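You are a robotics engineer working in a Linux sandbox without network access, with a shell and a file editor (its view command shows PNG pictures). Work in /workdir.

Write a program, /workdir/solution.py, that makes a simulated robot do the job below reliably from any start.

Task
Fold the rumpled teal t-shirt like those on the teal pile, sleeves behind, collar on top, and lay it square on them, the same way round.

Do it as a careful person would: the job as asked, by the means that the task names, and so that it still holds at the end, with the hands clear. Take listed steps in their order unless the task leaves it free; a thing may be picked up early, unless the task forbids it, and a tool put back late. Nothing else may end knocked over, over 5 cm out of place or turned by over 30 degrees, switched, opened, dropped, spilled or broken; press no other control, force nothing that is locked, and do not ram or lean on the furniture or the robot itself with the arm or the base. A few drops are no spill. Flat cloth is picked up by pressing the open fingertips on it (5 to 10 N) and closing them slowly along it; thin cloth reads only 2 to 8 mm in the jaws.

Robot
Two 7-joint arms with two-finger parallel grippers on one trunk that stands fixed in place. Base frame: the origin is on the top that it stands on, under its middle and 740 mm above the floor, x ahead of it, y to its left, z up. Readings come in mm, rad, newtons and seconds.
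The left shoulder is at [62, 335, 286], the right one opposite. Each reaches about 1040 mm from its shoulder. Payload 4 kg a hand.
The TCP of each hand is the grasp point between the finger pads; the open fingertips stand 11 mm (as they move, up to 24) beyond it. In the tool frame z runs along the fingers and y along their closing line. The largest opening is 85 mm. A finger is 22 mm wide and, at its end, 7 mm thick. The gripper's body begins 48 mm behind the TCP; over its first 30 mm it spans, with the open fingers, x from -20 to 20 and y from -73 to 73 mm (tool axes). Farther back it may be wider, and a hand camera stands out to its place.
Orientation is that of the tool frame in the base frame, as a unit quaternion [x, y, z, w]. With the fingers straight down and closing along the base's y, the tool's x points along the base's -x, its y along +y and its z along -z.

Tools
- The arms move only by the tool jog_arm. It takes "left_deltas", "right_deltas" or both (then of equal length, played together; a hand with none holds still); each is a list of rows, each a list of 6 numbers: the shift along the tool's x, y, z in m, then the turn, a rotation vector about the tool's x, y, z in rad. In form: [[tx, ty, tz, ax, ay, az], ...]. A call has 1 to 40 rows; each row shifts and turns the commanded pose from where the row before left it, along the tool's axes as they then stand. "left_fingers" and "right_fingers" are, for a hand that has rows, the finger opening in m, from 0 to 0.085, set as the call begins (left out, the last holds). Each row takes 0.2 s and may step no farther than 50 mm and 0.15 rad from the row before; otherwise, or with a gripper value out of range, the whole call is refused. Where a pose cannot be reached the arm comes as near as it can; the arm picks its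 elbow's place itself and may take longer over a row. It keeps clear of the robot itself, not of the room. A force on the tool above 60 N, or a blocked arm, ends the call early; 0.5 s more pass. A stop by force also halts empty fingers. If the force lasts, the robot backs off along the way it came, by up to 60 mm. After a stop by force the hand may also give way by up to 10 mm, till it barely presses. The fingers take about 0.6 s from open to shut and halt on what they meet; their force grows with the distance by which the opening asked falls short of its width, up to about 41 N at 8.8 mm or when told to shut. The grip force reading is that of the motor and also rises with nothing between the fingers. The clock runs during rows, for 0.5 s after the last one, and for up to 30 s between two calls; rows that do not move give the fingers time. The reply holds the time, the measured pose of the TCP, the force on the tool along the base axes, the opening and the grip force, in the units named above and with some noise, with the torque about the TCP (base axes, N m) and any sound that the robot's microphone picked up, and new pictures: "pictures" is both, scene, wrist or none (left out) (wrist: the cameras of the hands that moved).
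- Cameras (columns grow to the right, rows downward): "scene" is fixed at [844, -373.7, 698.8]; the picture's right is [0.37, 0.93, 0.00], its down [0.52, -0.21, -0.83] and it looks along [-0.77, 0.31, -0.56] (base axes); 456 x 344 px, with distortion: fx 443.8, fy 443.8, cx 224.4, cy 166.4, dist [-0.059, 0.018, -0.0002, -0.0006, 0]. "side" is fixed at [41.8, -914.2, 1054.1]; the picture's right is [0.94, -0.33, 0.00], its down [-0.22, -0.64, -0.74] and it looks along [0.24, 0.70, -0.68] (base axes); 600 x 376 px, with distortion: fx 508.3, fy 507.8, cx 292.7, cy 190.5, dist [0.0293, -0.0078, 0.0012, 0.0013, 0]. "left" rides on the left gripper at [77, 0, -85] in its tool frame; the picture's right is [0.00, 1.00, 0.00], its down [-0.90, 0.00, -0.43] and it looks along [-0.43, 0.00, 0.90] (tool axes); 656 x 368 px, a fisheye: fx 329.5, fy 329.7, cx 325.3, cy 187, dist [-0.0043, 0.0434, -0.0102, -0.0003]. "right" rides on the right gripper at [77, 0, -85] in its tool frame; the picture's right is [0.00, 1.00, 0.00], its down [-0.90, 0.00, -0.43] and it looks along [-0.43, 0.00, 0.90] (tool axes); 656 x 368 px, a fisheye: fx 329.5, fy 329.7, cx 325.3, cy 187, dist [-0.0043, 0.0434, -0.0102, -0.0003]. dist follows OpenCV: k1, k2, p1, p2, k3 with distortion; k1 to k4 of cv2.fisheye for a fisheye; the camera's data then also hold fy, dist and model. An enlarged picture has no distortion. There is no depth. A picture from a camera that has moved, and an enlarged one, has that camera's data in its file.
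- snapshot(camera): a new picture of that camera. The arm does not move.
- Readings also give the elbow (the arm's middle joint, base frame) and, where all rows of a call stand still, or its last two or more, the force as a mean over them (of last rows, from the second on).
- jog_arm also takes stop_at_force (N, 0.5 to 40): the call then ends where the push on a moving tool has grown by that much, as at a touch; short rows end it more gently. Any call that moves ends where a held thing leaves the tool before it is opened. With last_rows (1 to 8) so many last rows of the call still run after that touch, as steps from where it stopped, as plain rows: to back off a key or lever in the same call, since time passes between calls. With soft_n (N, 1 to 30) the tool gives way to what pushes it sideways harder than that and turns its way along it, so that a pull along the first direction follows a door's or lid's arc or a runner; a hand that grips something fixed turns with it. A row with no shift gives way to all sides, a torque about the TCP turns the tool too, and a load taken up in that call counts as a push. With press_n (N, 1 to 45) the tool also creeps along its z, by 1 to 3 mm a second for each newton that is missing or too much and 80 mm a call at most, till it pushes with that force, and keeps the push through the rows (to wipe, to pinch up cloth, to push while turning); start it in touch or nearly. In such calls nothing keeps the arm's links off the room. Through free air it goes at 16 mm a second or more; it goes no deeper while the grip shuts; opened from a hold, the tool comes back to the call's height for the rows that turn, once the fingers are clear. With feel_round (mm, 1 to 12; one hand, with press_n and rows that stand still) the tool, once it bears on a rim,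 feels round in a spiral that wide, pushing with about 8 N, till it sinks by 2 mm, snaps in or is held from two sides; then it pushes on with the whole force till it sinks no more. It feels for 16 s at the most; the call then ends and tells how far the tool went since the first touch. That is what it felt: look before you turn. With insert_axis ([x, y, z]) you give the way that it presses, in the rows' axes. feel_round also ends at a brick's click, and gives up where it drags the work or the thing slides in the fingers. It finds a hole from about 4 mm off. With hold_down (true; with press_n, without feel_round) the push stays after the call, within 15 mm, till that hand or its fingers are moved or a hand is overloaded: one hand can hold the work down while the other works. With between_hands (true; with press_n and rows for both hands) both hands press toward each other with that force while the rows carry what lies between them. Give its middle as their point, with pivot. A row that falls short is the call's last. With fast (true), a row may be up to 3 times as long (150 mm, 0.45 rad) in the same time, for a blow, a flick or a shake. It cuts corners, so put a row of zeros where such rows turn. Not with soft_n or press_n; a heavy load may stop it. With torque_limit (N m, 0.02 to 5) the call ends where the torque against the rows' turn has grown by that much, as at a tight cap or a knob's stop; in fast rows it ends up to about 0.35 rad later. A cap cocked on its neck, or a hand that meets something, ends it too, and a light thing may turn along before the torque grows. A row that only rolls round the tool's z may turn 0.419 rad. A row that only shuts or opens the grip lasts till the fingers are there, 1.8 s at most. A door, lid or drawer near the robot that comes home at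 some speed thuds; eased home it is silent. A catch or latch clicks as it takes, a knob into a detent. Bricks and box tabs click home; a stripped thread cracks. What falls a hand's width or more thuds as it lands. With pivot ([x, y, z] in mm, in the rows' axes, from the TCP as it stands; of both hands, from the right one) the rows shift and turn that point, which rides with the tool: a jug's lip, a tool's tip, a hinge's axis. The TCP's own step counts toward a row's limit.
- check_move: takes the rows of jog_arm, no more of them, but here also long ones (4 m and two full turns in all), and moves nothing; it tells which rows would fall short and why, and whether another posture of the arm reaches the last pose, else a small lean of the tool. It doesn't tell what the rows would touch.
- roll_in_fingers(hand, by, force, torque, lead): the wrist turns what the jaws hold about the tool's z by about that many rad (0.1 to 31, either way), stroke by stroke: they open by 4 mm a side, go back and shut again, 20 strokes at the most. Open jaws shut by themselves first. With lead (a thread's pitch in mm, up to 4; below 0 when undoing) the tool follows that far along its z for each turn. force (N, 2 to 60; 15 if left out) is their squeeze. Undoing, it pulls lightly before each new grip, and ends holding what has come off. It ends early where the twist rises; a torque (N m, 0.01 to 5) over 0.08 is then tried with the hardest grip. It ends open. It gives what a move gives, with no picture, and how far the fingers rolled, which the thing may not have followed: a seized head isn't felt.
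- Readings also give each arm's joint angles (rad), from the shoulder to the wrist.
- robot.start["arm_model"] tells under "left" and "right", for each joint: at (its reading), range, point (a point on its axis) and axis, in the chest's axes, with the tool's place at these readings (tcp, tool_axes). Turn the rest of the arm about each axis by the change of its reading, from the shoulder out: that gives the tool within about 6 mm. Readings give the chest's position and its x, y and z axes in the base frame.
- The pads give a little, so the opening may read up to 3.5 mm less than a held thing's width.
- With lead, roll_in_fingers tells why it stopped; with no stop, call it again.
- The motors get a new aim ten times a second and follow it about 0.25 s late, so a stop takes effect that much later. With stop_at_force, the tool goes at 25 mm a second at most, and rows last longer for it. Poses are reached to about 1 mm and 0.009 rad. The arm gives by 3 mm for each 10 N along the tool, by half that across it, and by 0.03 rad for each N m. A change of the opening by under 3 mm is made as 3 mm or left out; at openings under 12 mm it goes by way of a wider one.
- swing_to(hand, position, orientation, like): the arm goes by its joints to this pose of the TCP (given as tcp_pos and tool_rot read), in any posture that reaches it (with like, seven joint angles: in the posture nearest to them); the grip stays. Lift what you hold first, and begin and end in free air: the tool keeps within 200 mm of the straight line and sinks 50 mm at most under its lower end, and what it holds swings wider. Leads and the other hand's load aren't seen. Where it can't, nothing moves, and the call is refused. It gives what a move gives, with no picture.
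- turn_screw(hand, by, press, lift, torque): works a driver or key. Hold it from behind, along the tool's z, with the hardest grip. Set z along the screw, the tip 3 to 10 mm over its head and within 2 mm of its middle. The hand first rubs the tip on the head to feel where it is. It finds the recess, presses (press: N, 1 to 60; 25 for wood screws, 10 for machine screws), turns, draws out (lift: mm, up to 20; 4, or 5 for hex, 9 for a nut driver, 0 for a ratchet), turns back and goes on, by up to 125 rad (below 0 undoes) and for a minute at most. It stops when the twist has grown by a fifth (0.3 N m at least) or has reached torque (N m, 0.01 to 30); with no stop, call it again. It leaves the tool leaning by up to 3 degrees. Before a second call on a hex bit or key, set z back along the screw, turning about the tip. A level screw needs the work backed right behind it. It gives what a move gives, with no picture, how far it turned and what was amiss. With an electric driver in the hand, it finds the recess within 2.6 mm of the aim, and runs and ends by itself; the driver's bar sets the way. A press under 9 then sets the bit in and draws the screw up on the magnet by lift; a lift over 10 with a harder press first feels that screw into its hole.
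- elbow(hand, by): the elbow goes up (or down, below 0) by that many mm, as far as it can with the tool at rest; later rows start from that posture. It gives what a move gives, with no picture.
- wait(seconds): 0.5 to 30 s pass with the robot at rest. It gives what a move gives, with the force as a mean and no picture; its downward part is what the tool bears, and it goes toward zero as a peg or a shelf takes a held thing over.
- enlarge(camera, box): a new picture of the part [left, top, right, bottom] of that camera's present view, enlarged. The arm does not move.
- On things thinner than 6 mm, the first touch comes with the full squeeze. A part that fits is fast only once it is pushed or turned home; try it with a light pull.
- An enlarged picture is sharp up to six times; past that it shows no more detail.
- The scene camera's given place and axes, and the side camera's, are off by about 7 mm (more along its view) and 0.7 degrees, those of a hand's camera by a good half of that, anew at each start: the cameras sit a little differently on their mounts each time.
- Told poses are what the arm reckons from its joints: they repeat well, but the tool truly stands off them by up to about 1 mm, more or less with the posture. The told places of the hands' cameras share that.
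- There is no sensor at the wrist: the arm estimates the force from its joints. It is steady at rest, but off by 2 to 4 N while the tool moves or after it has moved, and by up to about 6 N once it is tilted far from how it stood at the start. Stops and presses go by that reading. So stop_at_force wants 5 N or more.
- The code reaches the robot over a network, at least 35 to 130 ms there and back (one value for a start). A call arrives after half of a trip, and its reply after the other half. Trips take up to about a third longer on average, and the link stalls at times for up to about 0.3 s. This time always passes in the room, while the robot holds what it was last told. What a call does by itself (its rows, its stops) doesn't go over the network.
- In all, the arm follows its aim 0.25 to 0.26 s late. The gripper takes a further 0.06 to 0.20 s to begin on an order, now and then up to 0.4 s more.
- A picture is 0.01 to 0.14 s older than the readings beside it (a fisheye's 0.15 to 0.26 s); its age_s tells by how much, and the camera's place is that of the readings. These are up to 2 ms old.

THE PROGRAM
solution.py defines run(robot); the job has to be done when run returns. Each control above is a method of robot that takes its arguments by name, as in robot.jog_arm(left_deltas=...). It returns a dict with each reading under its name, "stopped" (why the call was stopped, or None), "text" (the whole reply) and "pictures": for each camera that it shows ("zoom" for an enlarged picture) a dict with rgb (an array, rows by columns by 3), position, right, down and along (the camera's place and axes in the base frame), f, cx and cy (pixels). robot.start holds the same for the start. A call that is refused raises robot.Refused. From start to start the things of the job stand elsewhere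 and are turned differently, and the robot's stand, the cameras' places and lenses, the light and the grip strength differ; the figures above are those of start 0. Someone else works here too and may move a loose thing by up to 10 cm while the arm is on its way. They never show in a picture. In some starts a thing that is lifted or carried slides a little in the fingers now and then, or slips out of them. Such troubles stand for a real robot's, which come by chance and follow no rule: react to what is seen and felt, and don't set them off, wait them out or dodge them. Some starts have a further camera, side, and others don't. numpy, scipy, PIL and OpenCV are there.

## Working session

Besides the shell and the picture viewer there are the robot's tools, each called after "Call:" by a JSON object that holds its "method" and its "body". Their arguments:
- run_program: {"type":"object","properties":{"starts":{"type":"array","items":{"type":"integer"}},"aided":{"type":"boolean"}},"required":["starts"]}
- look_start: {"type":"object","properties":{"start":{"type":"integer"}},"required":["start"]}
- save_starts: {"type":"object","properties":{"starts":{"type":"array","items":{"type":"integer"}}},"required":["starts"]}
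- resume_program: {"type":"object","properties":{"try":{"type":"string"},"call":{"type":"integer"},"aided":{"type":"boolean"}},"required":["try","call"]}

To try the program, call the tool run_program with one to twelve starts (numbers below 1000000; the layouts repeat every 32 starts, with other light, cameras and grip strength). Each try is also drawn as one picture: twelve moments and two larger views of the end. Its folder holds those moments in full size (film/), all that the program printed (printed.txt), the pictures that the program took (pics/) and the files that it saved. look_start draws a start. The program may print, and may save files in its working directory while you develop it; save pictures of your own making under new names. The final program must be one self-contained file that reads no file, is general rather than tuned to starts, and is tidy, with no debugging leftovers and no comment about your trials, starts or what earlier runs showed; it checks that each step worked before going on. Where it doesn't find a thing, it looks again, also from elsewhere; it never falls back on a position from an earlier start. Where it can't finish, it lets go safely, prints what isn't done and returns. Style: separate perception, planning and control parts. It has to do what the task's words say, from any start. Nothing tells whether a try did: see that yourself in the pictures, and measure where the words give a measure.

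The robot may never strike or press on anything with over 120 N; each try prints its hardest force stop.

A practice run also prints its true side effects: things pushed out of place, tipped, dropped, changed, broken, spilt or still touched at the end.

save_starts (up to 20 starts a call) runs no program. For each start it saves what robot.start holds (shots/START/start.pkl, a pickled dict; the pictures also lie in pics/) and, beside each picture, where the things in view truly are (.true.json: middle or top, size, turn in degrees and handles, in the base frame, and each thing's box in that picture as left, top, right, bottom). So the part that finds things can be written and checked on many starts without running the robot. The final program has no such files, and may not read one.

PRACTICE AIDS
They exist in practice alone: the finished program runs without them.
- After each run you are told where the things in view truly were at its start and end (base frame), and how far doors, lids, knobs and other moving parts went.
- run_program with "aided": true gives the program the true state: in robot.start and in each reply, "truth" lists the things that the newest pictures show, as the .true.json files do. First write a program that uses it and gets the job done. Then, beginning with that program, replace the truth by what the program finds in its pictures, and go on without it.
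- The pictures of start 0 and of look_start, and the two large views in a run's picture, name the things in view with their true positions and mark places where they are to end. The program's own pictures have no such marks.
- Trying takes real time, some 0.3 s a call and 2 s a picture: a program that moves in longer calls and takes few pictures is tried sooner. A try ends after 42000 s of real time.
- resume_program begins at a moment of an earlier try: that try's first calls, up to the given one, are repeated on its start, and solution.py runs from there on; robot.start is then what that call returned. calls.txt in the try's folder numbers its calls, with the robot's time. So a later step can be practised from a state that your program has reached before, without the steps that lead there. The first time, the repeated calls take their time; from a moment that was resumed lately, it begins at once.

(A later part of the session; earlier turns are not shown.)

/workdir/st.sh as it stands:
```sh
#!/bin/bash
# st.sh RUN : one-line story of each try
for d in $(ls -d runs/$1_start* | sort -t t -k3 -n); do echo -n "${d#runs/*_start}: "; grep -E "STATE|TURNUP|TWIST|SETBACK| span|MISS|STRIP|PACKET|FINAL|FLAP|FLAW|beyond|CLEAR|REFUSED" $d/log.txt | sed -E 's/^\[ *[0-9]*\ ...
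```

```bash
cd /workdir && cp -r src old/src_031 && wc -l src/* && cat mk.sh && ./st.sh 031
```

```text
   46 src/a_base.py
  326 src/b_perc.py
  326 src/c_plan.py
  250 src/d_control.py
  349 src/e_job.py
   89 src/lib0.py
   47 src/z_debug.py
 1433 total
#!/bin/bash
cd /workdir; cat src/a_base.py src/b_perc.py src/c_plan.py src/d_control.py "$@" src/z_debug.py > solution.py; python3 -c "import solution"; date
18: he dr s541 st h334,-0 LAID(a151 m1.6 x55 1.3° 353x438 p0) Fl TWIST sleeve [227. 388.] Fr TWIST sleeve [-268. 364.] STRIP(1.9° 184x431 .91) PACKET(0.0° 202x235 .90) FINAL(2.9° 211x235 .89) off [-0.5 1.1] beyond [ 4.3 0.8 -0.6 1.9] height 84.0 54.0 creases 800.0 272.0 emblem [ 4.8 -7.6] 
20: he dr s563 st s526 re h334,-2 LAID(a150 m1.8 x51 -0.4° 349x439 p0) Fl TWIST sleeve [227. 380.] Fr TWIST sleeve [-225. 391.] STRIP(-1.6° 195x429 .92) PACKET(-0.7° 215x235 .89) FINAL(2.0° 232x234 .86) off [0.1 1.1] beyond [11. 2.1 11.2 3.6] height 81.0 57.0 creases 704.0 140.0 emblem [-0.2 -7.1] 
27: he dr s489 st s504 re h334,-6 LAID(a162 m1.9 x62 -3.1° 337x482 p0) Fl TWIST sleeve [241. 310.] T Fr TWIST sleeve [-197. 355.] T X[its sides are not folded in straight] 
50: he dr s544 st h337,0 LAID(a150 m2.4 x52 -0.0° 355x442 p0) Fl TWIST sleeve [225. 388.] Fr TWIST sleeve [-238. 382.] STRIP(0.0° 182x430 .93) PACKET(0.0° 202x234 .89) FINAL(0.0° 212x235 .89) off [-1.3 1.1] beyond [ 1.1 1.2 -1.1 3.9] height 83.0 53.0 creases 32.0 68.0 emblem [-8.1 -5.3] 
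59: he dr s508 st h334,-5 LAID(a170 m1.4 x46 -0.0° 345x482 p0) Fl TWIST sleeve [240. 357.] Fr TWIST sleeve [-244. 359.] STRIP(0.4° 184x489 .92) PACKET(3.1° 196x235 .90) PACKET(174.7° 197x235 .91) FINAL(179.3° 215x234 .89) off [0.9 9.4] beyond [-7.1 1.1 10.3 0.9] height 84.0 53.0 creases 1448.0 588.0 emblem [6.1 9. ] 
84: he dr s570 st s525 re h336,-0 LAID(a151 m1.7 x50 -0.7° 352x453 p0) Fl TWIST sleeve [229. 377.] Fr TWIST sleeve [-225. 380.] STRIP(-0.5° 191x443 .90) PACKET(-0.0° 207x235 .90) FINAL(-4.6° 222x225 .87) off [ 2.5 -1.3] beyond [ 2.6 -0.4 5.8 -1.5] height 87.0 54.0 creases 440.0 200.0 emblem [ 7.8 -8.2] 
91: he dr s516 st h334,-4 LAID(a168 m1.2 x52 1.6° 344x480 p0) Fl TWIST sleeve [248. 343.] T Fr TWIST sleeve [-249. 371.] STRIP(2.7° 167x504 .91) PACKET(4.1° 182x236 .87) PACKET(-171.9° 182x234 .90) FINAL(176.6° 208x230 .86) off [ 0.9 -2.8] beyond [ 1.6 -1.6 -7.1 0.4] height 87.0 56.0 creases 1124.0 484.0 emblem [27. 6.5] 
123: he dr s524 st h334,-3 LAID(a172 m1.5 x43 0.9° 346x482 p0) Fl TWIST sleeve [250. 352.] T Fr TWIST sleeve [-253. 364.] STRIP(1.4° 174x491 .93) PACKET(0.0° 196x247 .89) PACKET(176.5° 197x243 .89) FINAL(-176.2° 218x245 .88) off [ 7.5 19.8] beyond [-17. -0.9 23. 12.6] height 82.0 55.0 creases 1748.0 596.0 emblem [ 4. -18.4] 
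155: he dr s525 st h336,-4 LAID(a167 m1.1 x54 1.8° 343x480 p0) Fl TWIST sleeve [216. 334.] T Fr TWIST sleeve [-262. 362.] STRIP(2.5° 179x494 .92) PACKET(1.5° 206x235 .87) PACKET(-180.0° 204x238 .90) FINAL(177.2° 216x229 .87) off [ 0.9 -2.1] beyond [ 3.8 -1.2 -1.1 -0.9] height 87.0 56.0 creases 1280.0 704.0 emblem [ 2.5 11.2] 
187: he dr s484 st h334,-7 LAID(a170 m1.2 x47 4.1° 344x480 p0) Fl TWIST sleeve [254. 362.] Fr TWIST sleeve [-241. 317.] T STRIP(3.9° 188x495 .90) PACKET(5.6° 200x239 .90) PACKET(175.0° 202x232 .86) FINAL(176.6° 217x235 .88) off [7.7 1.6] beyond [-0.7 -4.7 3.4 10.7] height 84.0 55.0 creases 328.0 616.0 emblem [-10.8 -8.2] 
219: he dr s519 st h334,-5 LAID(a166 m1.1 x60 2.9° 347x477 p0) Fl TWIST sleeve [231. 355.] T Fr TWIST sleeve [-209. 398.] STRIP(5.4° 173x494 .90) PACKET(7.3° 205x244 .88) X[its front is not on top as on the pile] 
251: he dr s550 st s490 re h334,-3 LAID(a174 m1.2 x67 -1.0° 345x479 p0) Fl TWIST sleeve [249. 346.] T Fr TWIST sleeve [-270. 357.] STRIP(0.7° 171x485 .90) PACKET(-1.0° 189x235 .87) PACKET(-180.0° 182x240 .88) FINAL(178.5° 198x228 .91) off [ 2.8 -0.8] beyond [-7.2 -5.8 -8.6 -0.3] height 89.0 54.0 creases 3240.0 668.0 emblem [4.4 9.2] X[it does not lie smooth] 
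```

```bash
cd /workdir && cat src/a_base.py src/b_perc.py
```

```text
import itertools
from collections import namedtuple

import cv2
import numpy as np
from scipy import ndimage, optimize
from scipy.spatial.transform import Rotation as Rot

HANDS = ("left", "right")
OTHER = {"left": "right", "right": "left"}
SIDE = {"left": 1.0, "right": -1.0}


def unit(v):
    v = np.asarray(v, float)
    return v / max(np.linalg.norm(v), 1e-9)


def perp(v):
    return np.array([-v[1], v[0]], float)


def heading(v):
    return float(np.degrees(np.arctan2(v[1], v[0])))


def towards(degrees):
    return np.array([np.cos(np.radians(degrees)), np.sin(np.radians(degrees))])


def wrap(degrees, period=360.0):
    return (degrees + period / 2) % period - period / 2


def nearer_hand(y):
    return "left" if y > 0 else "right"


class Setback(Exception):
    """A step did not give the result that the next one needs."""


class Miss(Setback):
    """A pinch caught too little; the cloth still lies as it did."""


# --------------------------------------------------------------- perception

CELL = 2.0
MAP_X, MAP_Y = np.arange(-160.0, 660.0, CELL), np.arange(-1000.0, 1000.0, CELL)
MAP_ORIGIN = np.array([MAP_X[0], MAP_Y[0]])
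MAP_POINTS = np.stack(np.meshgrid(MAP_X, MAP_Y, indexing="ij"), -1)

FLOOR = -740.0
HEM_WIDTH, SHIRT_LENGTH = 348.0, 482.0
FLAT_HEIGHT, PACKET_HEIGHT = 4.0, 16.0
# Half of the t-shirt's pattern: (across from the middle, along from the hem), in mm.
PATTERN_EDGES = ([(0, 0), (174, 0), (174, 260)], [(158, 434), (70, 473), (56, 482), (0, 471)])
SLEEVE_TIP = (258.0, 378.0)


def project(picture, points):
    """Pixel places of base-frame points in a hand camera's picture."""
    offset = np.asarray(points, float) - picture["position"]
    x, y, z = (offset @ picture[axis] for axis in ("right", "down", "along"))
    radius = np.hypot(x, y) + 1e-9
    angle = np.minimum(np.arctan2(radius, z), 1.5)
    scale = angle * np.polyval([*picture["dist"][::-1], 1.0], angle ** 2) / radius
    return np.stack([picture["cx"] + picture["f"] * x * scale, picture["cy"] + picture["fy"] * y * scale], -1)


def camera_axes(picture):
    return np.array([picture["right"], picture["down"], picture["along"]])


def remounted(picture, error):
    """The picture with its camera shifted and turned in the camera's own axes."""
    axes = camera_axes(picture)
    right, down, along = Rot.from_rotvec(error[3:]).as_matrix().T @ axes
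    return dict(picture, position=picture["position"] + error[:3] @ axes, right=right, down=down, along=along)


def finger_mask(shape):
    """Where the wide-open fingers hide the view of a hand's camera."""
    mask = np.zeros(shape[:2], np.uint8)
    finger = np.array([[0.225, 0.62], [0.325, 0.62], [0.345, 0.78], [0.29, 1.0], [0.0, 1.0], [0.02, 0.85], [0.13, 0.8]])
    for corners in (finger, finger * [-1, 1] + [0.98, 0]):
        cv2.fillPoly(mask, [np.int32(corners * [shape[1], shape[0]])], 1)
    return mask


def level(points, height):
    return np.dstack([points, np.full(points.shape[:2], height)])


def view_of(picture, points):
    """The picture's colours at a grid of base-frame points, and where they are valid."""
    pixels = project(picture, points).astype(np.float32)
    rgb = cv2.remap(picture["rgb"], pixels, None, cv2.INTER_LINEAR)
    seen = cv2.remap(1 - finger_mask(picture["rgb"].shape), pixels, None, cv2.INTER_NEAREST)
    return rgb, seen > 0


def top_view(picture, height, points=MAP_POINTS):
    return view_of(picture, level(points, height))


def likeness(pictures, points, feature):
    """How well two pictures agree if what they show lies at that grid of points."""
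    (first, seen), (second, seen_too) = (view_of(picture, points) for picture in pictures)
    both = ndimage.binary_erosion(seen & seen_too, iterations=6, border_value=1)
    return np.corrcoef(feature(first)[both], feature(second)[both])[0, 1] if both.sum() > 100 else 0.0


def grain(rgb):
    """The fine texture of a view, free of the light's level."""
    light = np.log(rgb.astype(np.float32).sum(-1) + 30.0)
    return cv2.GaussianBlur(light, (0, 0), 1.2) - cv2.GaussianBlur(light, (0, 0), 5.0)


def grain_matches(first, second, half=18, search=14):
    """Pairs of map places at which two textures show the same patch of bare table."""
    pairs, margin = [], half + search
    for i in range(margin, first.shape[0] - margin, 24):
        for j in range(margin, first.shape[1] - margin, 24):
            patch, twin = (g[i - half:i + half + 1, j - half:j + half + 1] for g in (first, second))
            if not (0.004 < np.abs(patch).max() < 0.07 and 0.004 < np.abs(twin).max() < 0.07):
                continue
            window = np.clip(second[i - margin:i + margin + 1, j - margin:j + margin + 1], -0.07, 0.07)
            score = cv2.matchTemplate(window, patch, cv2.TM_CCOEFF_NORMED)
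            a, b = np.unravel_index(score.argmax(), score.shape)
            if score[a, b] > 0.55 and 0 < a < 2 * search and 0 < b < 2 * search:
                fine = [(s[2] - s[0]) / (4 * s[1] - 2 * s[0] - 2 * s[2] + 1e-9)
                        for s in (score[a - 1:a + 2, b], score[a, b - 1:b + 2])]
                pairs.append((MAP_POINTS[i, j], MAP_POINTS[i, j] + CELL * (np.array([a, b]) - search + fine)))
    return np.array(pairs).reshape(-1, 2, 2)


def calibrate(views, table_edge):
    """Mounting errors of the hand cameras that make all views of the table top agree."""
    textures = [grain(top_view(picture, 0.0)[0]) for _, picture in views]
    for texture in textures:
        texture[MAP_X > table_edge - 10] = 1.0
    sightings = []
    for a, b in itertools.combinations(range(len(views)), 2):
        pairs = grain_matches(textures[a], textures[b])
        if len(pairs):
            sightings.append([(n, (np.c_[spots, np.zeros(len(spots))] - views[n][1]["position"])
                               @ camera_axes(views[n][1]).T) for n, spots in ((a, pairs[:, 0]), (b, pairs[:, 1]))])
    usual = np.array([4.0, 4.0, 4.0, 0.007, 0.007, 0.007])

    def errors(x):
        return dict(zip(HANDS, x.reshape(2, 6) * usual))

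    def misfit(x):
        cameras = [remounted(picture, errors(x)[hand]) for hand, picture in views]

        def landing(n, rays):
            rays, origin = rays @ camera_axes(cameras[n]), cameras[n]["position"]
            return origin[:2] - rays[:, :2] * origin[2] / rays[:, 2:]

        return np.concatenate([x] + [(landing(*one) - landing(*two)).ravel() for one, two in sightings])

    return errors(optimize.least_squares(misfit, np.zeros(12), loss="soft_l1").x)


def find_table_edge(pictures):
    """The x at which the table ends ahead: a drop in brightness that runs across the whole view."""
    edges = []
    for picture in pictures:
        rgb, seen = top_view(picture, 0.0)
        drop = -ndimage.gaussian_filter(np.log(rgb[..., 0] + 10.0), 2.5, order=(1, 0))
        drop[~ndimage.binary_erosion(seen, iterations=8)] = 0.0
        profile = np.percentile(drop[:, np.abs(MAP_Y) < 380], 40, axis=1)
        if profile.max() > 0.01:
            edges.append(MAP_X[profile.argmax()])
    return float(np.mean(edges)) if edges else None


def shows_wall(pictures, table_edge):
    """Whether two views past the table's edge agree better on a wall there than on the floor below."""
    grid = np.moveaxis(np.mgrid[20:320:4.0, -400:400:4.0], 0, -1)
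    wall = np.dstack([np.full(grid.shape[:2], table_edge), grid[..., ::-1]])
    floor = level(2 * grid + (table_edge + 280, 0), FLOOR)
    log('wall', [round(likeness(pictures, wall + (gap, 0, 0), grain), 2) for gap in range(-8, 50, 4)], 'floor', [round(likeness(pictures, floor + (0, 0, z), grain), 2) for z in range(-60, 61, 20)])  #D
    return (max(likeness(pictures, wall + (gap, 0, 0), grain) for gap in range(-8, 50, 4))
            > max(likeness(pictures, floor + (0, 0, error), grain) for error in range(-60, 61, 20)))


def tealness(rgb):
    """About 0.5 on the cloth and below 0 on the table, whatever the brightness."""
    r, g, b = np.moveaxis(rgb.astype(np.float32), -1, 0)
    cyan = np.minimum(g, 1.15 * b) - 3 * np.maximum(b - 1.35 * g, 0) - 3 * np.maximum(0.68 * g - b, 0)
    return (cyan - r) / (g + r + 20.0)


class Layout:
    """A rectangle on the table, with its origin amid one end and `along` toward the other."""

    def __init__(self, origin, angle, width=0.0, length=0.0):
        self.origin, self.angle, self.width, self.length = np.asarray(origin, float), wrap(angle), width, length
        self.along = towards(angle)
        self.across = perp(self.along)
        self.centre = self.place(0, length / 2)

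    def place(self, across, along):
        return self.origin + np.multiply.outer(across, self.across) + np.multiply.outer(along, self.along)

    def local(self, points):
        return (points - self.origin) @ np.array([self.across, self.along]).T

    def run_to(self, x):
        """How far along the middle line that x is reached."""
        return (x - self.origin[0]) / self.along[0]

    def __repr__(self): return '<o %s c %s ang %.1f w %.0f len %.0f>' % (self.origin.round(), self.centre.round(), self.angle, self.width, self.length)  #D


class Patch:
    """One connected piece of teal cloth as seen from above."""

    def __init__(self, mask, printed):
        self.mask = mask
        self.points = MAP_POINTS[mask]
        self.printed = mask & printed
        self.area = len(self.points) * CELL ** 2
        self.centre = self.points.mean(0)
        contours, _ = cv2.findContours(mask.astype(np.uint8), cv2.RETR_EXTERNAL, cv2.CHAIN_APPROX_NONE)
        rough = max(contours, key=len)[:, 0, ::-1] * CELL + MAP_ORIGIN
        rough = ndimage.gaussian_filter1d(rough, 1.0, axis=0, mode="wrap")
        if cv2.contourArea(np.float32(rough), oriented=True) < 0:
            rough = rough[::-1]
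        run = np.r_[0, np.cumsum(np.linalg.norm(np.diff(rough, axis=0), axis=1))]
        self.outline = np.stack([np.interp(np.arange(0, run[-1], CELL), run, c) for c in rough.T], -1)
        inner, outer = ndimage.distance_transform_edt(mask), ndimage.distance_transform_edt(~mask)
        self._depth = CELL * np.where(mask, inner - 0.5, 0.5 - outer)

    def depth(self, points):
        """How far inside the outline the points lie; below 0 outside."""
        cells = (np.atleast_2d(points) - MAP_ORIGIN).T / CELL
        return ndimage.map_coordinates(self._depth, cells, order=1, mode="nearest")

    def shows_print(self):
        return self.printed.sum() * CELL ** 2 > 1000

    def emblem(self):
        """The middle of the largest white part of the print, or None."""
        if not self.shows_print():
            return None
        labels, _ = ndimage.label(self.printed)
        return MAP_POINTS[labels == np.bincount(labels[self.printed]).argmax()].mean(0)

    def box(self):
        """The smallest rectangle round it, headed toward the print if that shows, else away from the robot."""
        way = heading(self.emblem() - self.centre) if self.shows_print() else 0.0
        axes = Layout((0, 0), way + wrap(cv2.minAreaRect(np.float32(self.outline))[2] - way, 90.0))
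        local = axes.local(self.outline)
        low, high = local.min(0) - CELL / 2, local.max(0) + CELL / 2
        return Layout(axes.place((low[0] + high[0]) / 2, low[1]), axes.angle, *(high - low))

    def fill(self):
        """How much of its rectangle it covers."""
        box = self.box()
        return self.area / (box.width * box.length)


def find_patches(pictures, height, zone=True):
    """All pieces of teal cloth in that zone of the map, the largest first."""
    teal, weight, bright = 0.0, 1e-6, 0.0
    for picture in pictures:
        rgb, seen = top_view(picture, height)
        offset = np.linalg.norm(MAP_POINTS - picture["position"][:2], axis=-1) / (picture["position"][2] - height)
        trust = seen * np.exp(-np.minimum(12.0 * offset ** 2, 9.0))
        teal, weight = teal + trust * tealness(rgb), weight + trust
        bright = bright + trust * (rgb / (np.percentile(picture["rgb"], 80, axis=(0, 1)) + 1.0)).min(-1)
    cloth = ndimage.binary_opening(teal / weight > 0.13) & zone
    labels, count = ndimage.label(ndimage.binary_fill_holes(cloth))
    printed = ~cloth & (bright / weight > 0.55)
    sizes = np.bincount(labels.ravel())
    patches = [Patch(labels == n, printed) for n in range(1, count + 1) if sizes[n] * CELL ** 2 > 8000]
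    return sorted(patches, key=lambda patch: -patch.area)


def find_tips(patch, reach=30.0):
    """Convex corners of the outline as (index, turn in degrees), the sharpest first."""
    line, k = patch.outline, int(reach / CELL)
    before, after = line - np.roll(line, k, 0), np.roll(line, -k, 0) - line
    turn = wrap(np.degrees(np.arctan2(after[:, 1], after[:, 0]) - np.arctan2(before[:, 1], before[:, 0])))
    peaks = np.flatnonzero((turn == ndimage.maximum_filter1d(turn, 2 * k + 1, mode="wrap")) & (turn > 35))
    return sorted(((int(i), turn[i]) for i in peaks), key=lambda tip: -tip[1])


def find_hem(patch, near=None):
    """The hem's two corners, counter-clockwise: a straight edge of its width between square corners."""
    line, best, lowest = patch.outline, None, 1.0
    for (i, _), (j, _) in itertools.permutations(find_tips(patch), 2):
        edge = np.roll(line, -i, 0)[:(j - i) % len(line) + 1]
        width, along = np.linalg.norm(line[j] - line[i]), unit(line[j] - line[i])
        sides = [unit(line[(n + way * int(90 / CELL)) % len(line)] - line[n]) for n, way in ((i, -1), (j, 1))]
        slants = [wrap(heading(side) - heading(along) - 90.0) for side in sides]
        flaws = [max(width - HEM_WIDTH, (HEM_WIDTH - 20 - width) / 4, 0) / 20,
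                 np.abs((edge - line[i]) @ perp(along)).max() / 40, slants[0] / 45, slants[1] / 45]
        flaw = np.linalg.norm(flaws)
        flaw = np.hypot(0.8 * flaw, np.linalg.norm((line[i] + line[j]) / 2 - near) / 250)
        if flaw < lowest:
            best, lowest = (line[i], line[j]), flaw
    return best


class Table:
    """Where the table ends ahead, and the front of the part of it that is worked on."""

    def __init__(self, edge, walled):
        self.edge, self.walled = edge, walled
        self.front = min(edge - 190 if walled else edge, SHIRT_LENGTH)
        self.shallow = edge < SHIRT_LENGTH - 25
        self.laid_length = edge if self.shallow else SHIRT_LENGTH


def fit_pattern(patch, table):
    """The layout, from hem to collar, of a shirt that lies open along x, and its mean misfit."""
    half = np.vstack([np.linspace(a, b, int(np.linalg.norm(np.subtract(a, b)) / 12) + 1, endpoint=False)
                      for edge in PATTERN_EDGES for a, b in zip(edge, edge[1:])])
    marks, length = np.vstack([half, half * [-1, 1]]), table.laid_length

    def layout(x):
        return Layout(x[:2] - 0.52 * length * towards(x[2]), x[2], HEM_WIDTH + x[3], length + x[4])

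    def gaps(x):
        shape = layout(x)
        spots = shape.place(marks[:, 0] * shape.width / HEM_WIDTH, np.maximum(marks[:, 1] + shape.length - SHIRT_LENGTH, 0))
        spots[:, 0] = np.minimum(spots[:, 0], table.edge + 16.0)
        return np.r_[patch.depth(spots) * np.where(np.abs(marks[:, 0]) > 170, 1.0, 0.4), 0.3 * x[3:]]

    limit = np.array([np.inf, np.inf, 40.0, 40.0, 60.0])
    fits = [optimize.least_squares(gaps, np.r_[patch.centre, angle, 0, 0], loss="soft_l1", f_scale=4.0,
                                   bounds=(-limit, limit), max_nfev=40) for angle in (-8, 0, 8)]
    best = min(fits, key=lambda fit: fit.cost)
    return layout(best.x), np.abs(best.fun[:-2]).mean()


def find_pile(picture, height=50.0):
    """The teal cloth beside the working place, or None."""
    side = np.sign(picture["position"][1])
    piles = [patch for patch in find_patches([picture], height) if side * patch.centre[1] > 370]
    return piles[0] if piles else None


def print_height(pictures, centre):
    """The height at which two views of the print round that place agree best."""
    points = MAP_POINTS[np.abs(MAP_X - centre[0]) < 60][:, np.abs(MAP_Y - centre[1]) < 75]
    return max(np.arange(0.0, 200.0), key=lambda z: likeness(pictures, level(points, z), lambda rgb: rgb[..., 0]))


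def crease_area(picture, patch, height):
    """The area of sharp shadows on the plain cloth, away from its outline and its print."""
    rgb, _ = top_view(picture, height)
    near_print = ndimage.binary_dilation(ndimage.binary_closing(patch.printed, iterations=12), iterations=5)
    plain = ndimage.binary_erosion(patch.mask & (tealness(rgb) > 0.2), iterations=4) & ~near_print
    slope = ndimage.gaussian_gradient_magnitude(np.log(rgb[..., 1:].sum(-1) + 10.0), 1.0)
    return np.count_nonzero(plain & (slope > 0.05)) * CELL ** 2


class Pile(Layout):
    """The rectangle of a pile from collar to fold, with the height, outline and creases of its top."""

    def __init__(self, patch, height, creases):
        box = patch.box()
        super().__init__(box.origin, box.angle, box.width, box.length)
        self.patch, self.height, self.creases = patch, height, creases
        self.hand = nearer_hand(self.centre[1])
```

```bash
cd /workdir && cat src/c_plan.py
```

```text
# ----------------------------------------------------------------- planning

FINGERS_DOWN = Rot.from_quat([1, 0, 0, 0])
UPPER_ARM, FOREARM, WRIST_TO_TCP = 421.0, 314.0, 310.0
# The hand with its cameras as balls in the tool frame: x, y, z, radius.
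HAND_BALLS = np.array([[0, 0, 0, 22], [0, 36, -50, 26], [0, -36, -50, 26], [0, 0, -110, 46], [0, 0, -180, 48],
                       [0, 0, -250, 48], [0, 0, -310, 55], [77, 0, -85, 28], [60, 0, -160, 45], [-45, 0, -100, 25]])

Grasp = namedtuple("Grasp", "spot closing opening")


def pose(xy, z, yaw, lean=(0.0, 0.0)):
    """A hand pose: TCP, heading of the camera's side, and lean of the fingers (degrees)."""
    return np.array([xy[0], xy[1], z, yaw, lean[0], lean[1]], float)


def rotation(p):
    lean = Rot.from_rotvec([p[5], -p[4], 0.0], degrees=True)
    return lean * Rot.from_euler("z", p[3], degrees=True) * FINGERS_DOWN


def shifted(p, xy=(0.0, 0.0), z=0.0):
    return p + np.array([xy[0], xy[1], z, 0, 0, 0.0])


def raised(poses, by):
    return {h: shifted(p, z=by) for h, p in poses.items()}


def tip_length(opening):
    """How far the fingertips stand beyond the TCP."""
    return 24.0 - 57.0 * (1.0 - np.sqrt(1.0 - (opening / 114.0 - 0.105) ** 2))


def tip_of(p):
    return p[:3] + rotation(p).apply([0, 0, tip_length(0.0)])


def tip_pose(xy, z, yaw, lean=(0.0, 0.0)):
    """The pose that puts the tips of the shut fingers at that place."""
    p = pose(xy, z, yaw, lean)
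    p[:3] -= rotation(p).apply([0, 0, tip_length(0.0)])
    return p


def pitched_pose(spot, yaw, pitch, opening):
    """The pose that sets both open fingertips on the table, pitched toward the camera's side."""
    side, angle, tip = towards(yaw), np.radians(pitch), tip_length(opening)
    height = tip * np.cos(angle) + 10.0 * abs(np.sin(angle))
    return pose(spot - side * (tip - 8.0) * np.sin(angle), height, yaw, side * pitch)


def astride_pose(spot, inward, yaw, opening, thickness):
    """The pose with the inner pad on a stack at the spot and the outer pad on the table beside it."""
    p = pose(spot, thickness, yaw, inward * np.degrees(np.arcsin(thickness / (opening + 7.0))))
    closing = rotation(p).apply([0, 1, 0])
    p[:3] -= np.sign(closing[:2] @ inward) * closing * opening / 2 + rotation(p).apply([0, 0, tip_length(opening)])
    return p


def lookout(hand, y=150.0):
    return pose((245, SIDE[hand] * y), 550, 0, (17, 0))


def looking_ahead(hand):
    return pose((320, SIDE[hand] * 150), 500, 0, (38, 0))


def over_pile(y):
    return pose((230, y), 480, 0, (15, 0))


def parked(hand):
    return pose((400, SIDE[hand] * 330), 450, 0, (20, 0))


def abreast(middle, z, span, yaw, turn=0.0, lean=(0.0, 0.0)):
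    """Both hands level, a span apart on a line turned from y, their cameras yawed inward."""
    line = span / 2 * perp(towards(turn))
    return {h: pose(np.asarray(middle) + SIDE[h] * line, z, turn - SIDE[h] * yaw, lean) for h in HANDS}


class Reach:
    """Chooses hand poses that the arms can take."""

    def __init__(self, start):
        self.shoulder = {h: np.add(start["chest position"], start["arm_model"][h]["point"][1]) for h in HANDS}
        self.wall = np.inf

    def bearing(self, hand, xy):
        return heading(np.asarray(xy)[:2] - self.shoulder[hand][:2])

    def unwound(self, hand, p):
        """The same pose with its yaw counted from the arm's bearing, and the wrist's turn in it."""
        bearing = self.bearing(hand, p[:3] - rotation(p).apply([0, 0, WRIST_TO_TCP]))
        turn = wrap(p[3] - bearing)
        return pose(p, p[2], bearing + turn, p[4:]), turn

    def strain(self, hand, p):
        """By how many degrees the pose lies outside the arm's comfortable range."""
        along = rotation(p).apply([0, 0, 1])
        wrist = p[:3] - WRIST_TO_TCP * along - self.shoulder[hand]
        span = np.linalg.norm(wrist)
        reach = np.clip(span, 262.0, 727.0)
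        drop = np.arccos((FOREARM ** 2 + reach ** 2 - UPPER_ARM ** 2) / (2 * FOREARM * reach))
        slope = np.arcsin(wrist[2] / span) - drop
        forearm = np.append(unit(wrist[:2]) * np.cos(slope), np.sin(slope))
        bend = np.degrees(np.arccos(np.clip(forearm @ along, -1, 1)))
        return max(bend - 106.0, 0.0) + abs(span - reach) / 3

    def intrusion(self, hand, p):
        """How deep the hand would reach into the trunk, the arms' feet or a wall ahead."""
        centres = p[:3] + rotation(p).apply(HAND_BALLS[:, :3])
        columns = [((0.0, 0.0), 58.0, 130.0), ((-20.0, 0.0), 35.0, 900.0)]
        columns += [(self.shoulder[h][:2], 58.0, 400.0 if h == hand else 700.0) for h in HANDS]
        deepest = max((centres[:, 0] + HAND_BALLS[:, 3]).max() + 15.0 - self.wall, 0.0)
        for middle, radius, top in columns:
            aside = np.linalg.norm(centres[:, :2] - middle, axis=1) - radius
            gap = np.where(centres[:, 2] > top, np.hypot(np.maximum(aside, 0), centres[:, 2] - top), aside)
            deepest = max(deepest, (HAND_BALLS[:, 3] - gap).max())
        return deepest

    def allows(self, hand, p):
        return self.strain(hand, p) < 4 and self.intrusion(hand, p) < 6

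    def eased(self, hand, p):
        """The pose with the least extra lean that keeps the arm off its joint limits."""
        if self.strain(hand, p) == 0:
            return p
        out = np.r_[0, 0, 0, 0, towards(self.bearing(hand, p))]
        options = [p + out * extra for extra in sorted(range(-40, 92, 2), key=abs)]
        return min(options, key=lambda q: self.strain(hand, q))

    def placed(self, hand, xy, z, yaw, lean=(0.0, 0.0)):
        """A pose with the fingertips at that place, leaning as much more as reach and room demand."""
        options = []
        for back in range(0, 41, 2):
            p = self.eased(hand, tip_pose(xy, z, yaw, np.subtract(lean, (back, 0))))
            options.append(tip_pose(xy, z, yaw, p[4:]))
            if self.intrusion(hand, options[-1]) == 0:
                break
        return min(options, key=lambda p: self.intrusion(hand, p))

    def stance(self, hand, grasp, prefer, swivel):
        """The pose for a pinch on the table, its line swivelled and its fingers pitched no more than needed."""
        best, lowest = None, np.inf
        choices = itertools.product(range(-swivel, swivel + 1, 15), range(-48, 49, 6), (90, -90))
        for cost, twist, pitch, flip in sorted((0.6 * abs(t) + 0.5 * abs(p), t, p, f) for t, p, f in choices):
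            if cost >= lowest:
                break
            yaw = heading(grasp.closing) + twist + flip
            p, turn = self.unwound(hand, pitched_pose(grasp.spot, yaw, pitch, grasp.opening))
            cost += 8 * self.strain(hand, p) + 4 * self.intrusion(hand, p)
            cost += 0.05 * abs(p[3] - prefer) + 3 * max(abs(turn) - 140, 0)
            if cost < lowest:
                best, lowest = p, cost
        return best

    def flanking(self, middle, z, span, angle, leans, roll=0.0):
        """Both hands leaning in at the sides of a folded shirt, rolled about the line between them."""
        return {h: self.placed(h, middle + span / 2 * out, z, wrap(angle, 180.0) - SIDE[h] * roll, -leans[h] * out)
                for h, out in sides_of(angle).items()}


def sides_of(angle):
    """The ways out to each hand's side of a thing that lies along that heading."""
    return {h: SIDE[h] * perp(towards(wrap(angle, 180.0))) for h in HANDS}


def pile_leans(pile):
    """The hand from the other side has to lean far to reach the pile."""
    return {pile.hand: 30, OTHER[pile.hand]: 60}


def way_by_tips(table, extra):
    """The (x, z) through which a shirt that hangs from two tips is drawn in, the farther the higher they end."""
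    if table.walled:
        return [(table.edge - 135, 420), (160, 175)]
    rise = 175 + 1.3 * (SHIRT_LENGTH - table.laid_length) + extra
    return [(table.edge + 45, 420), (table.edge + 40, 270), (160, rise)]


def way_by_hem(table):
    """The (x, z, lean) through which the hem is laid down near the robot, and the fingers' way out of it."""
    if table.walled:
        way = [(table.edge - 40, 475, 38), (table.edge - 130, 410, 25)]
    else:
        way = [(table.edge + 60, 476, 0), (table.edge + 50, 266, 0), (table.edge - 130, 176, 0)]
    if table.shallow:
        return way + [(80, 160, -30), (62, 70, -35), (64, 40, -40), (88, 18, -48)], (40, 0, 25)
    return way + [(174, 67, -15), (90, 16, -30)], (-35, 0, 0)


def farthest(points, direction):
    reach = points @ unit(direction)
    ends = points[reach > reach.max() - 3.0]
    return ends[np.linalg.norm(ends - np.median(ends, axis=0), axis=1).argmin()]


def edge_point(patch, inside, out):
    """Where a line from a point inside the cloth leaves it."""
    line = np.asarray(inside) + np.outer(np.arange(0.0, 300.0), out)
    return line[np.argmax(patch.depth(line) < 0)]


def outward_at(patch, end):
    return unit(end - patch.points[np.linalg.norm(patch.points - end, axis=1) < 45].mean(0))


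def edge_grasp(edge, out, bite=22.0, opening=32.0):
    """A pinch across an edge, with the inner pad that far inside it."""
    return Grasp(edge + (opening / 2 - bite) * out, out, opening)


def by_hand(grasps):
    """Gives the grasp farther to the left to the left hand."""
    return dict(zip(HANDS, sorted(grasps, key=lambda grasp: -grasp.spot[1])))


def heap_grasps(patch, table_edge):
    """Pinches at the tips of a heap, first those far from its middle with little cloth round them."""
    def standing_out(end):
        around = (np.linalg.norm(patch.points - end, axis=1) < 50).sum() * CELL ** 2
        return np.linalg.norm(end - patch.centre) - around / 25

    ends = sorted((end for end in patch.outline[::2] if end[0] < table_edge - 12), key=standing_out)
    while ends:
        tip, out = ends[-1], outward_at(patch, ends[-1])
        yield Grasp(tip - 16.0 * out, perp(out), 45.0)
        ends = [end for end in ends if np.linalg.norm(end - tip) > 60]


def hem_grasps(patch, corners):
    """Pinches across the hem, just inside its two corners."""
    along, grasps = unit(corners[1] - corners[0]), []
    for corner, outward in zip(corners, (-along, along)):
        side = edge_point(patch, corner - 40 * outward + 16 * perp(along), outward)
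        hem = edge_point(patch, side - 14 * outward, -perp(along))
        grasps.append(edge_grasp(hem + 2 * outward, -perp(along)))
    return grasps


def flap_edges(patch, layout, hand, crease, table_edge):
    """Where sleeve and hem corner still stand out past the crease on that hand's side, by the hand to take them."""
    out = SIDE[hand] * layout.across
    upper = patch.outline[(layout.local(patch.outline)[:, 1] > layout.length - 190)
                          & (patch.outline[:, 0] < table_edge - 15)]
    if len(upper) == 0:
        raise Setback("the shirt no longer lies open")
    tip = upper[(upper @ out).argmax()]
    edges = {hand: edge_point(patch, tip - 6 * layout.along - 30 * out, out),
             OTHER[hand]: edge_point(patch, layout.place(SIDE[hand] * 60, 30), out)}
    return {h: edge for h, edge in edges.items() if (edge - layout.origin) @ out > crease + 34}


def drawn_out(edge, layout, hand):
    """Where a flap's edge belongs before it is folded: a sleeve that is tucked under has to be drawn out."""
    tip = SLEEVE_TIP[1] + layout.length - SHIRT_LENGTH
    tucked = layout.length / 2 < layout.local(edge)[1] < tip - 22
    if layout.length / 2 < layout.local(edge)[1]: log('TWIST sleeve', (layout.local(edge) - (0, layout.length - SHIRT_LENGTH)).round(), 'T' * int(tucked))  #D
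    return layout.place(SIDE[hand] * SLEEVE_TIP[0], tip) if tucked else edge


def recentred(patch, layout, hand):
    """The layout moved across to where the seam on that hand's side now lies."""
    out = SIDE[hand] * layout.across
    seam = [(edge_point(patch, layout.place(0, along), out) - layout.origin) @ out for along in (50, 130, 210)]
    shift = np.clip(np.median(seam) - layout.width / 2, -20, 20)
    return Layout(layout.origin + shift * out, layout.angle, layout.width, layout.length)


def strip_axis(patch, layout):
    """The middle line, from hem to collar, of a shirt of that layout once its sides are folded in."""
    box = patch.box()
    low, high = (np.mean([edge_point(patch, box.place(0, along + step), way * box.across)
                          for way in (1, -1) for step in (-20, 0, 20)], axis=0) for along in (60, 360))
    hem = edge_point(patch, low, unit(low - high))
    length = min(layout.length + 2 - np.clip(layout.local(hem)[1], -15, 15), SHIRT_LENGTH + 4)
    return Layout(hem, heading(high - low), box.width, length)


def arc(start, end, height):
    """Poses on half an ellipse from start to end."""
    return [shifted(start + (end - start) * (1 - np.cos(a)) / 2, z=height * np.sin(a))
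            for a in np.radians(np.arange(20, 181, 20))]


def turn_to_pile(shirt, pile):
    return wrap(pile.angle - shirt.box().angle)


def check_strip(shirt, pile, slack):
    box = shirt.box()
    if abs(box.width - pile.width + 18) > 24 * slack or 1 - shirt.fill() > 0.15 * slack or box.length < 380:
        raise Setback("its sides are not folded in straight")


def check_packet(shirt, pile, slack):
    box = shirt.box()
    if max(abs(box.width - pile.width + 9), abs(box.length - pile.length - 5)) > 20 * slack:
        raise Setback("it is not folded to the size of those on the pile")
    if 1 - shirt.fill() > 0.19 * slack:
        raise Setback("it is not folded square")
    check_print(shirt, box, pile, slack)


def check_print(shirt, box, pile, slack):
    """The print has to lie in that rectangle as it does on the pile."""
    seen, wanted = shirt.emblem(), pile.patch.emblem()
    if seen is None or wanted is None or (np.abs(box.local(seen) - pile.local(wanted)) > (20 * slack, 28 * slack)).any():
        raise Setback("its front is not on top as on the pile")


def check_stacked(top, pile, slack):
    """Compares the pile's top after stacking with the one before."""
    local = pile.local(top.patch.outline) - (0, pile.length / 2)
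    beyond = np.array([local.max(0), -local.min(0)]) - (pile.width / 2, pile.length / 2)
    log('beyond', beyond.ravel(), 'height', top.height, pile.height, 'creases', top.creases, pile.creases, 'emblem', pile.local(top.patch.emblem()) - pile.local(pile.patch.emblem()) if top.patch.emblem() is not None else None)  #D
    if top.height < pile.height + 6:
        raise Setback("it does not lie on the pile")
    if beyond.max() > 15 * slack or beyond.sum(0).max() > 16 * slack:
        raise Setback("it stands out beyond the pile")
    if top.creases > pile.creases + 1000 * slack ** 2:
        raise Setback("it does not lie smooth")
    check_print(top.patch, pile, pile, slack)
```

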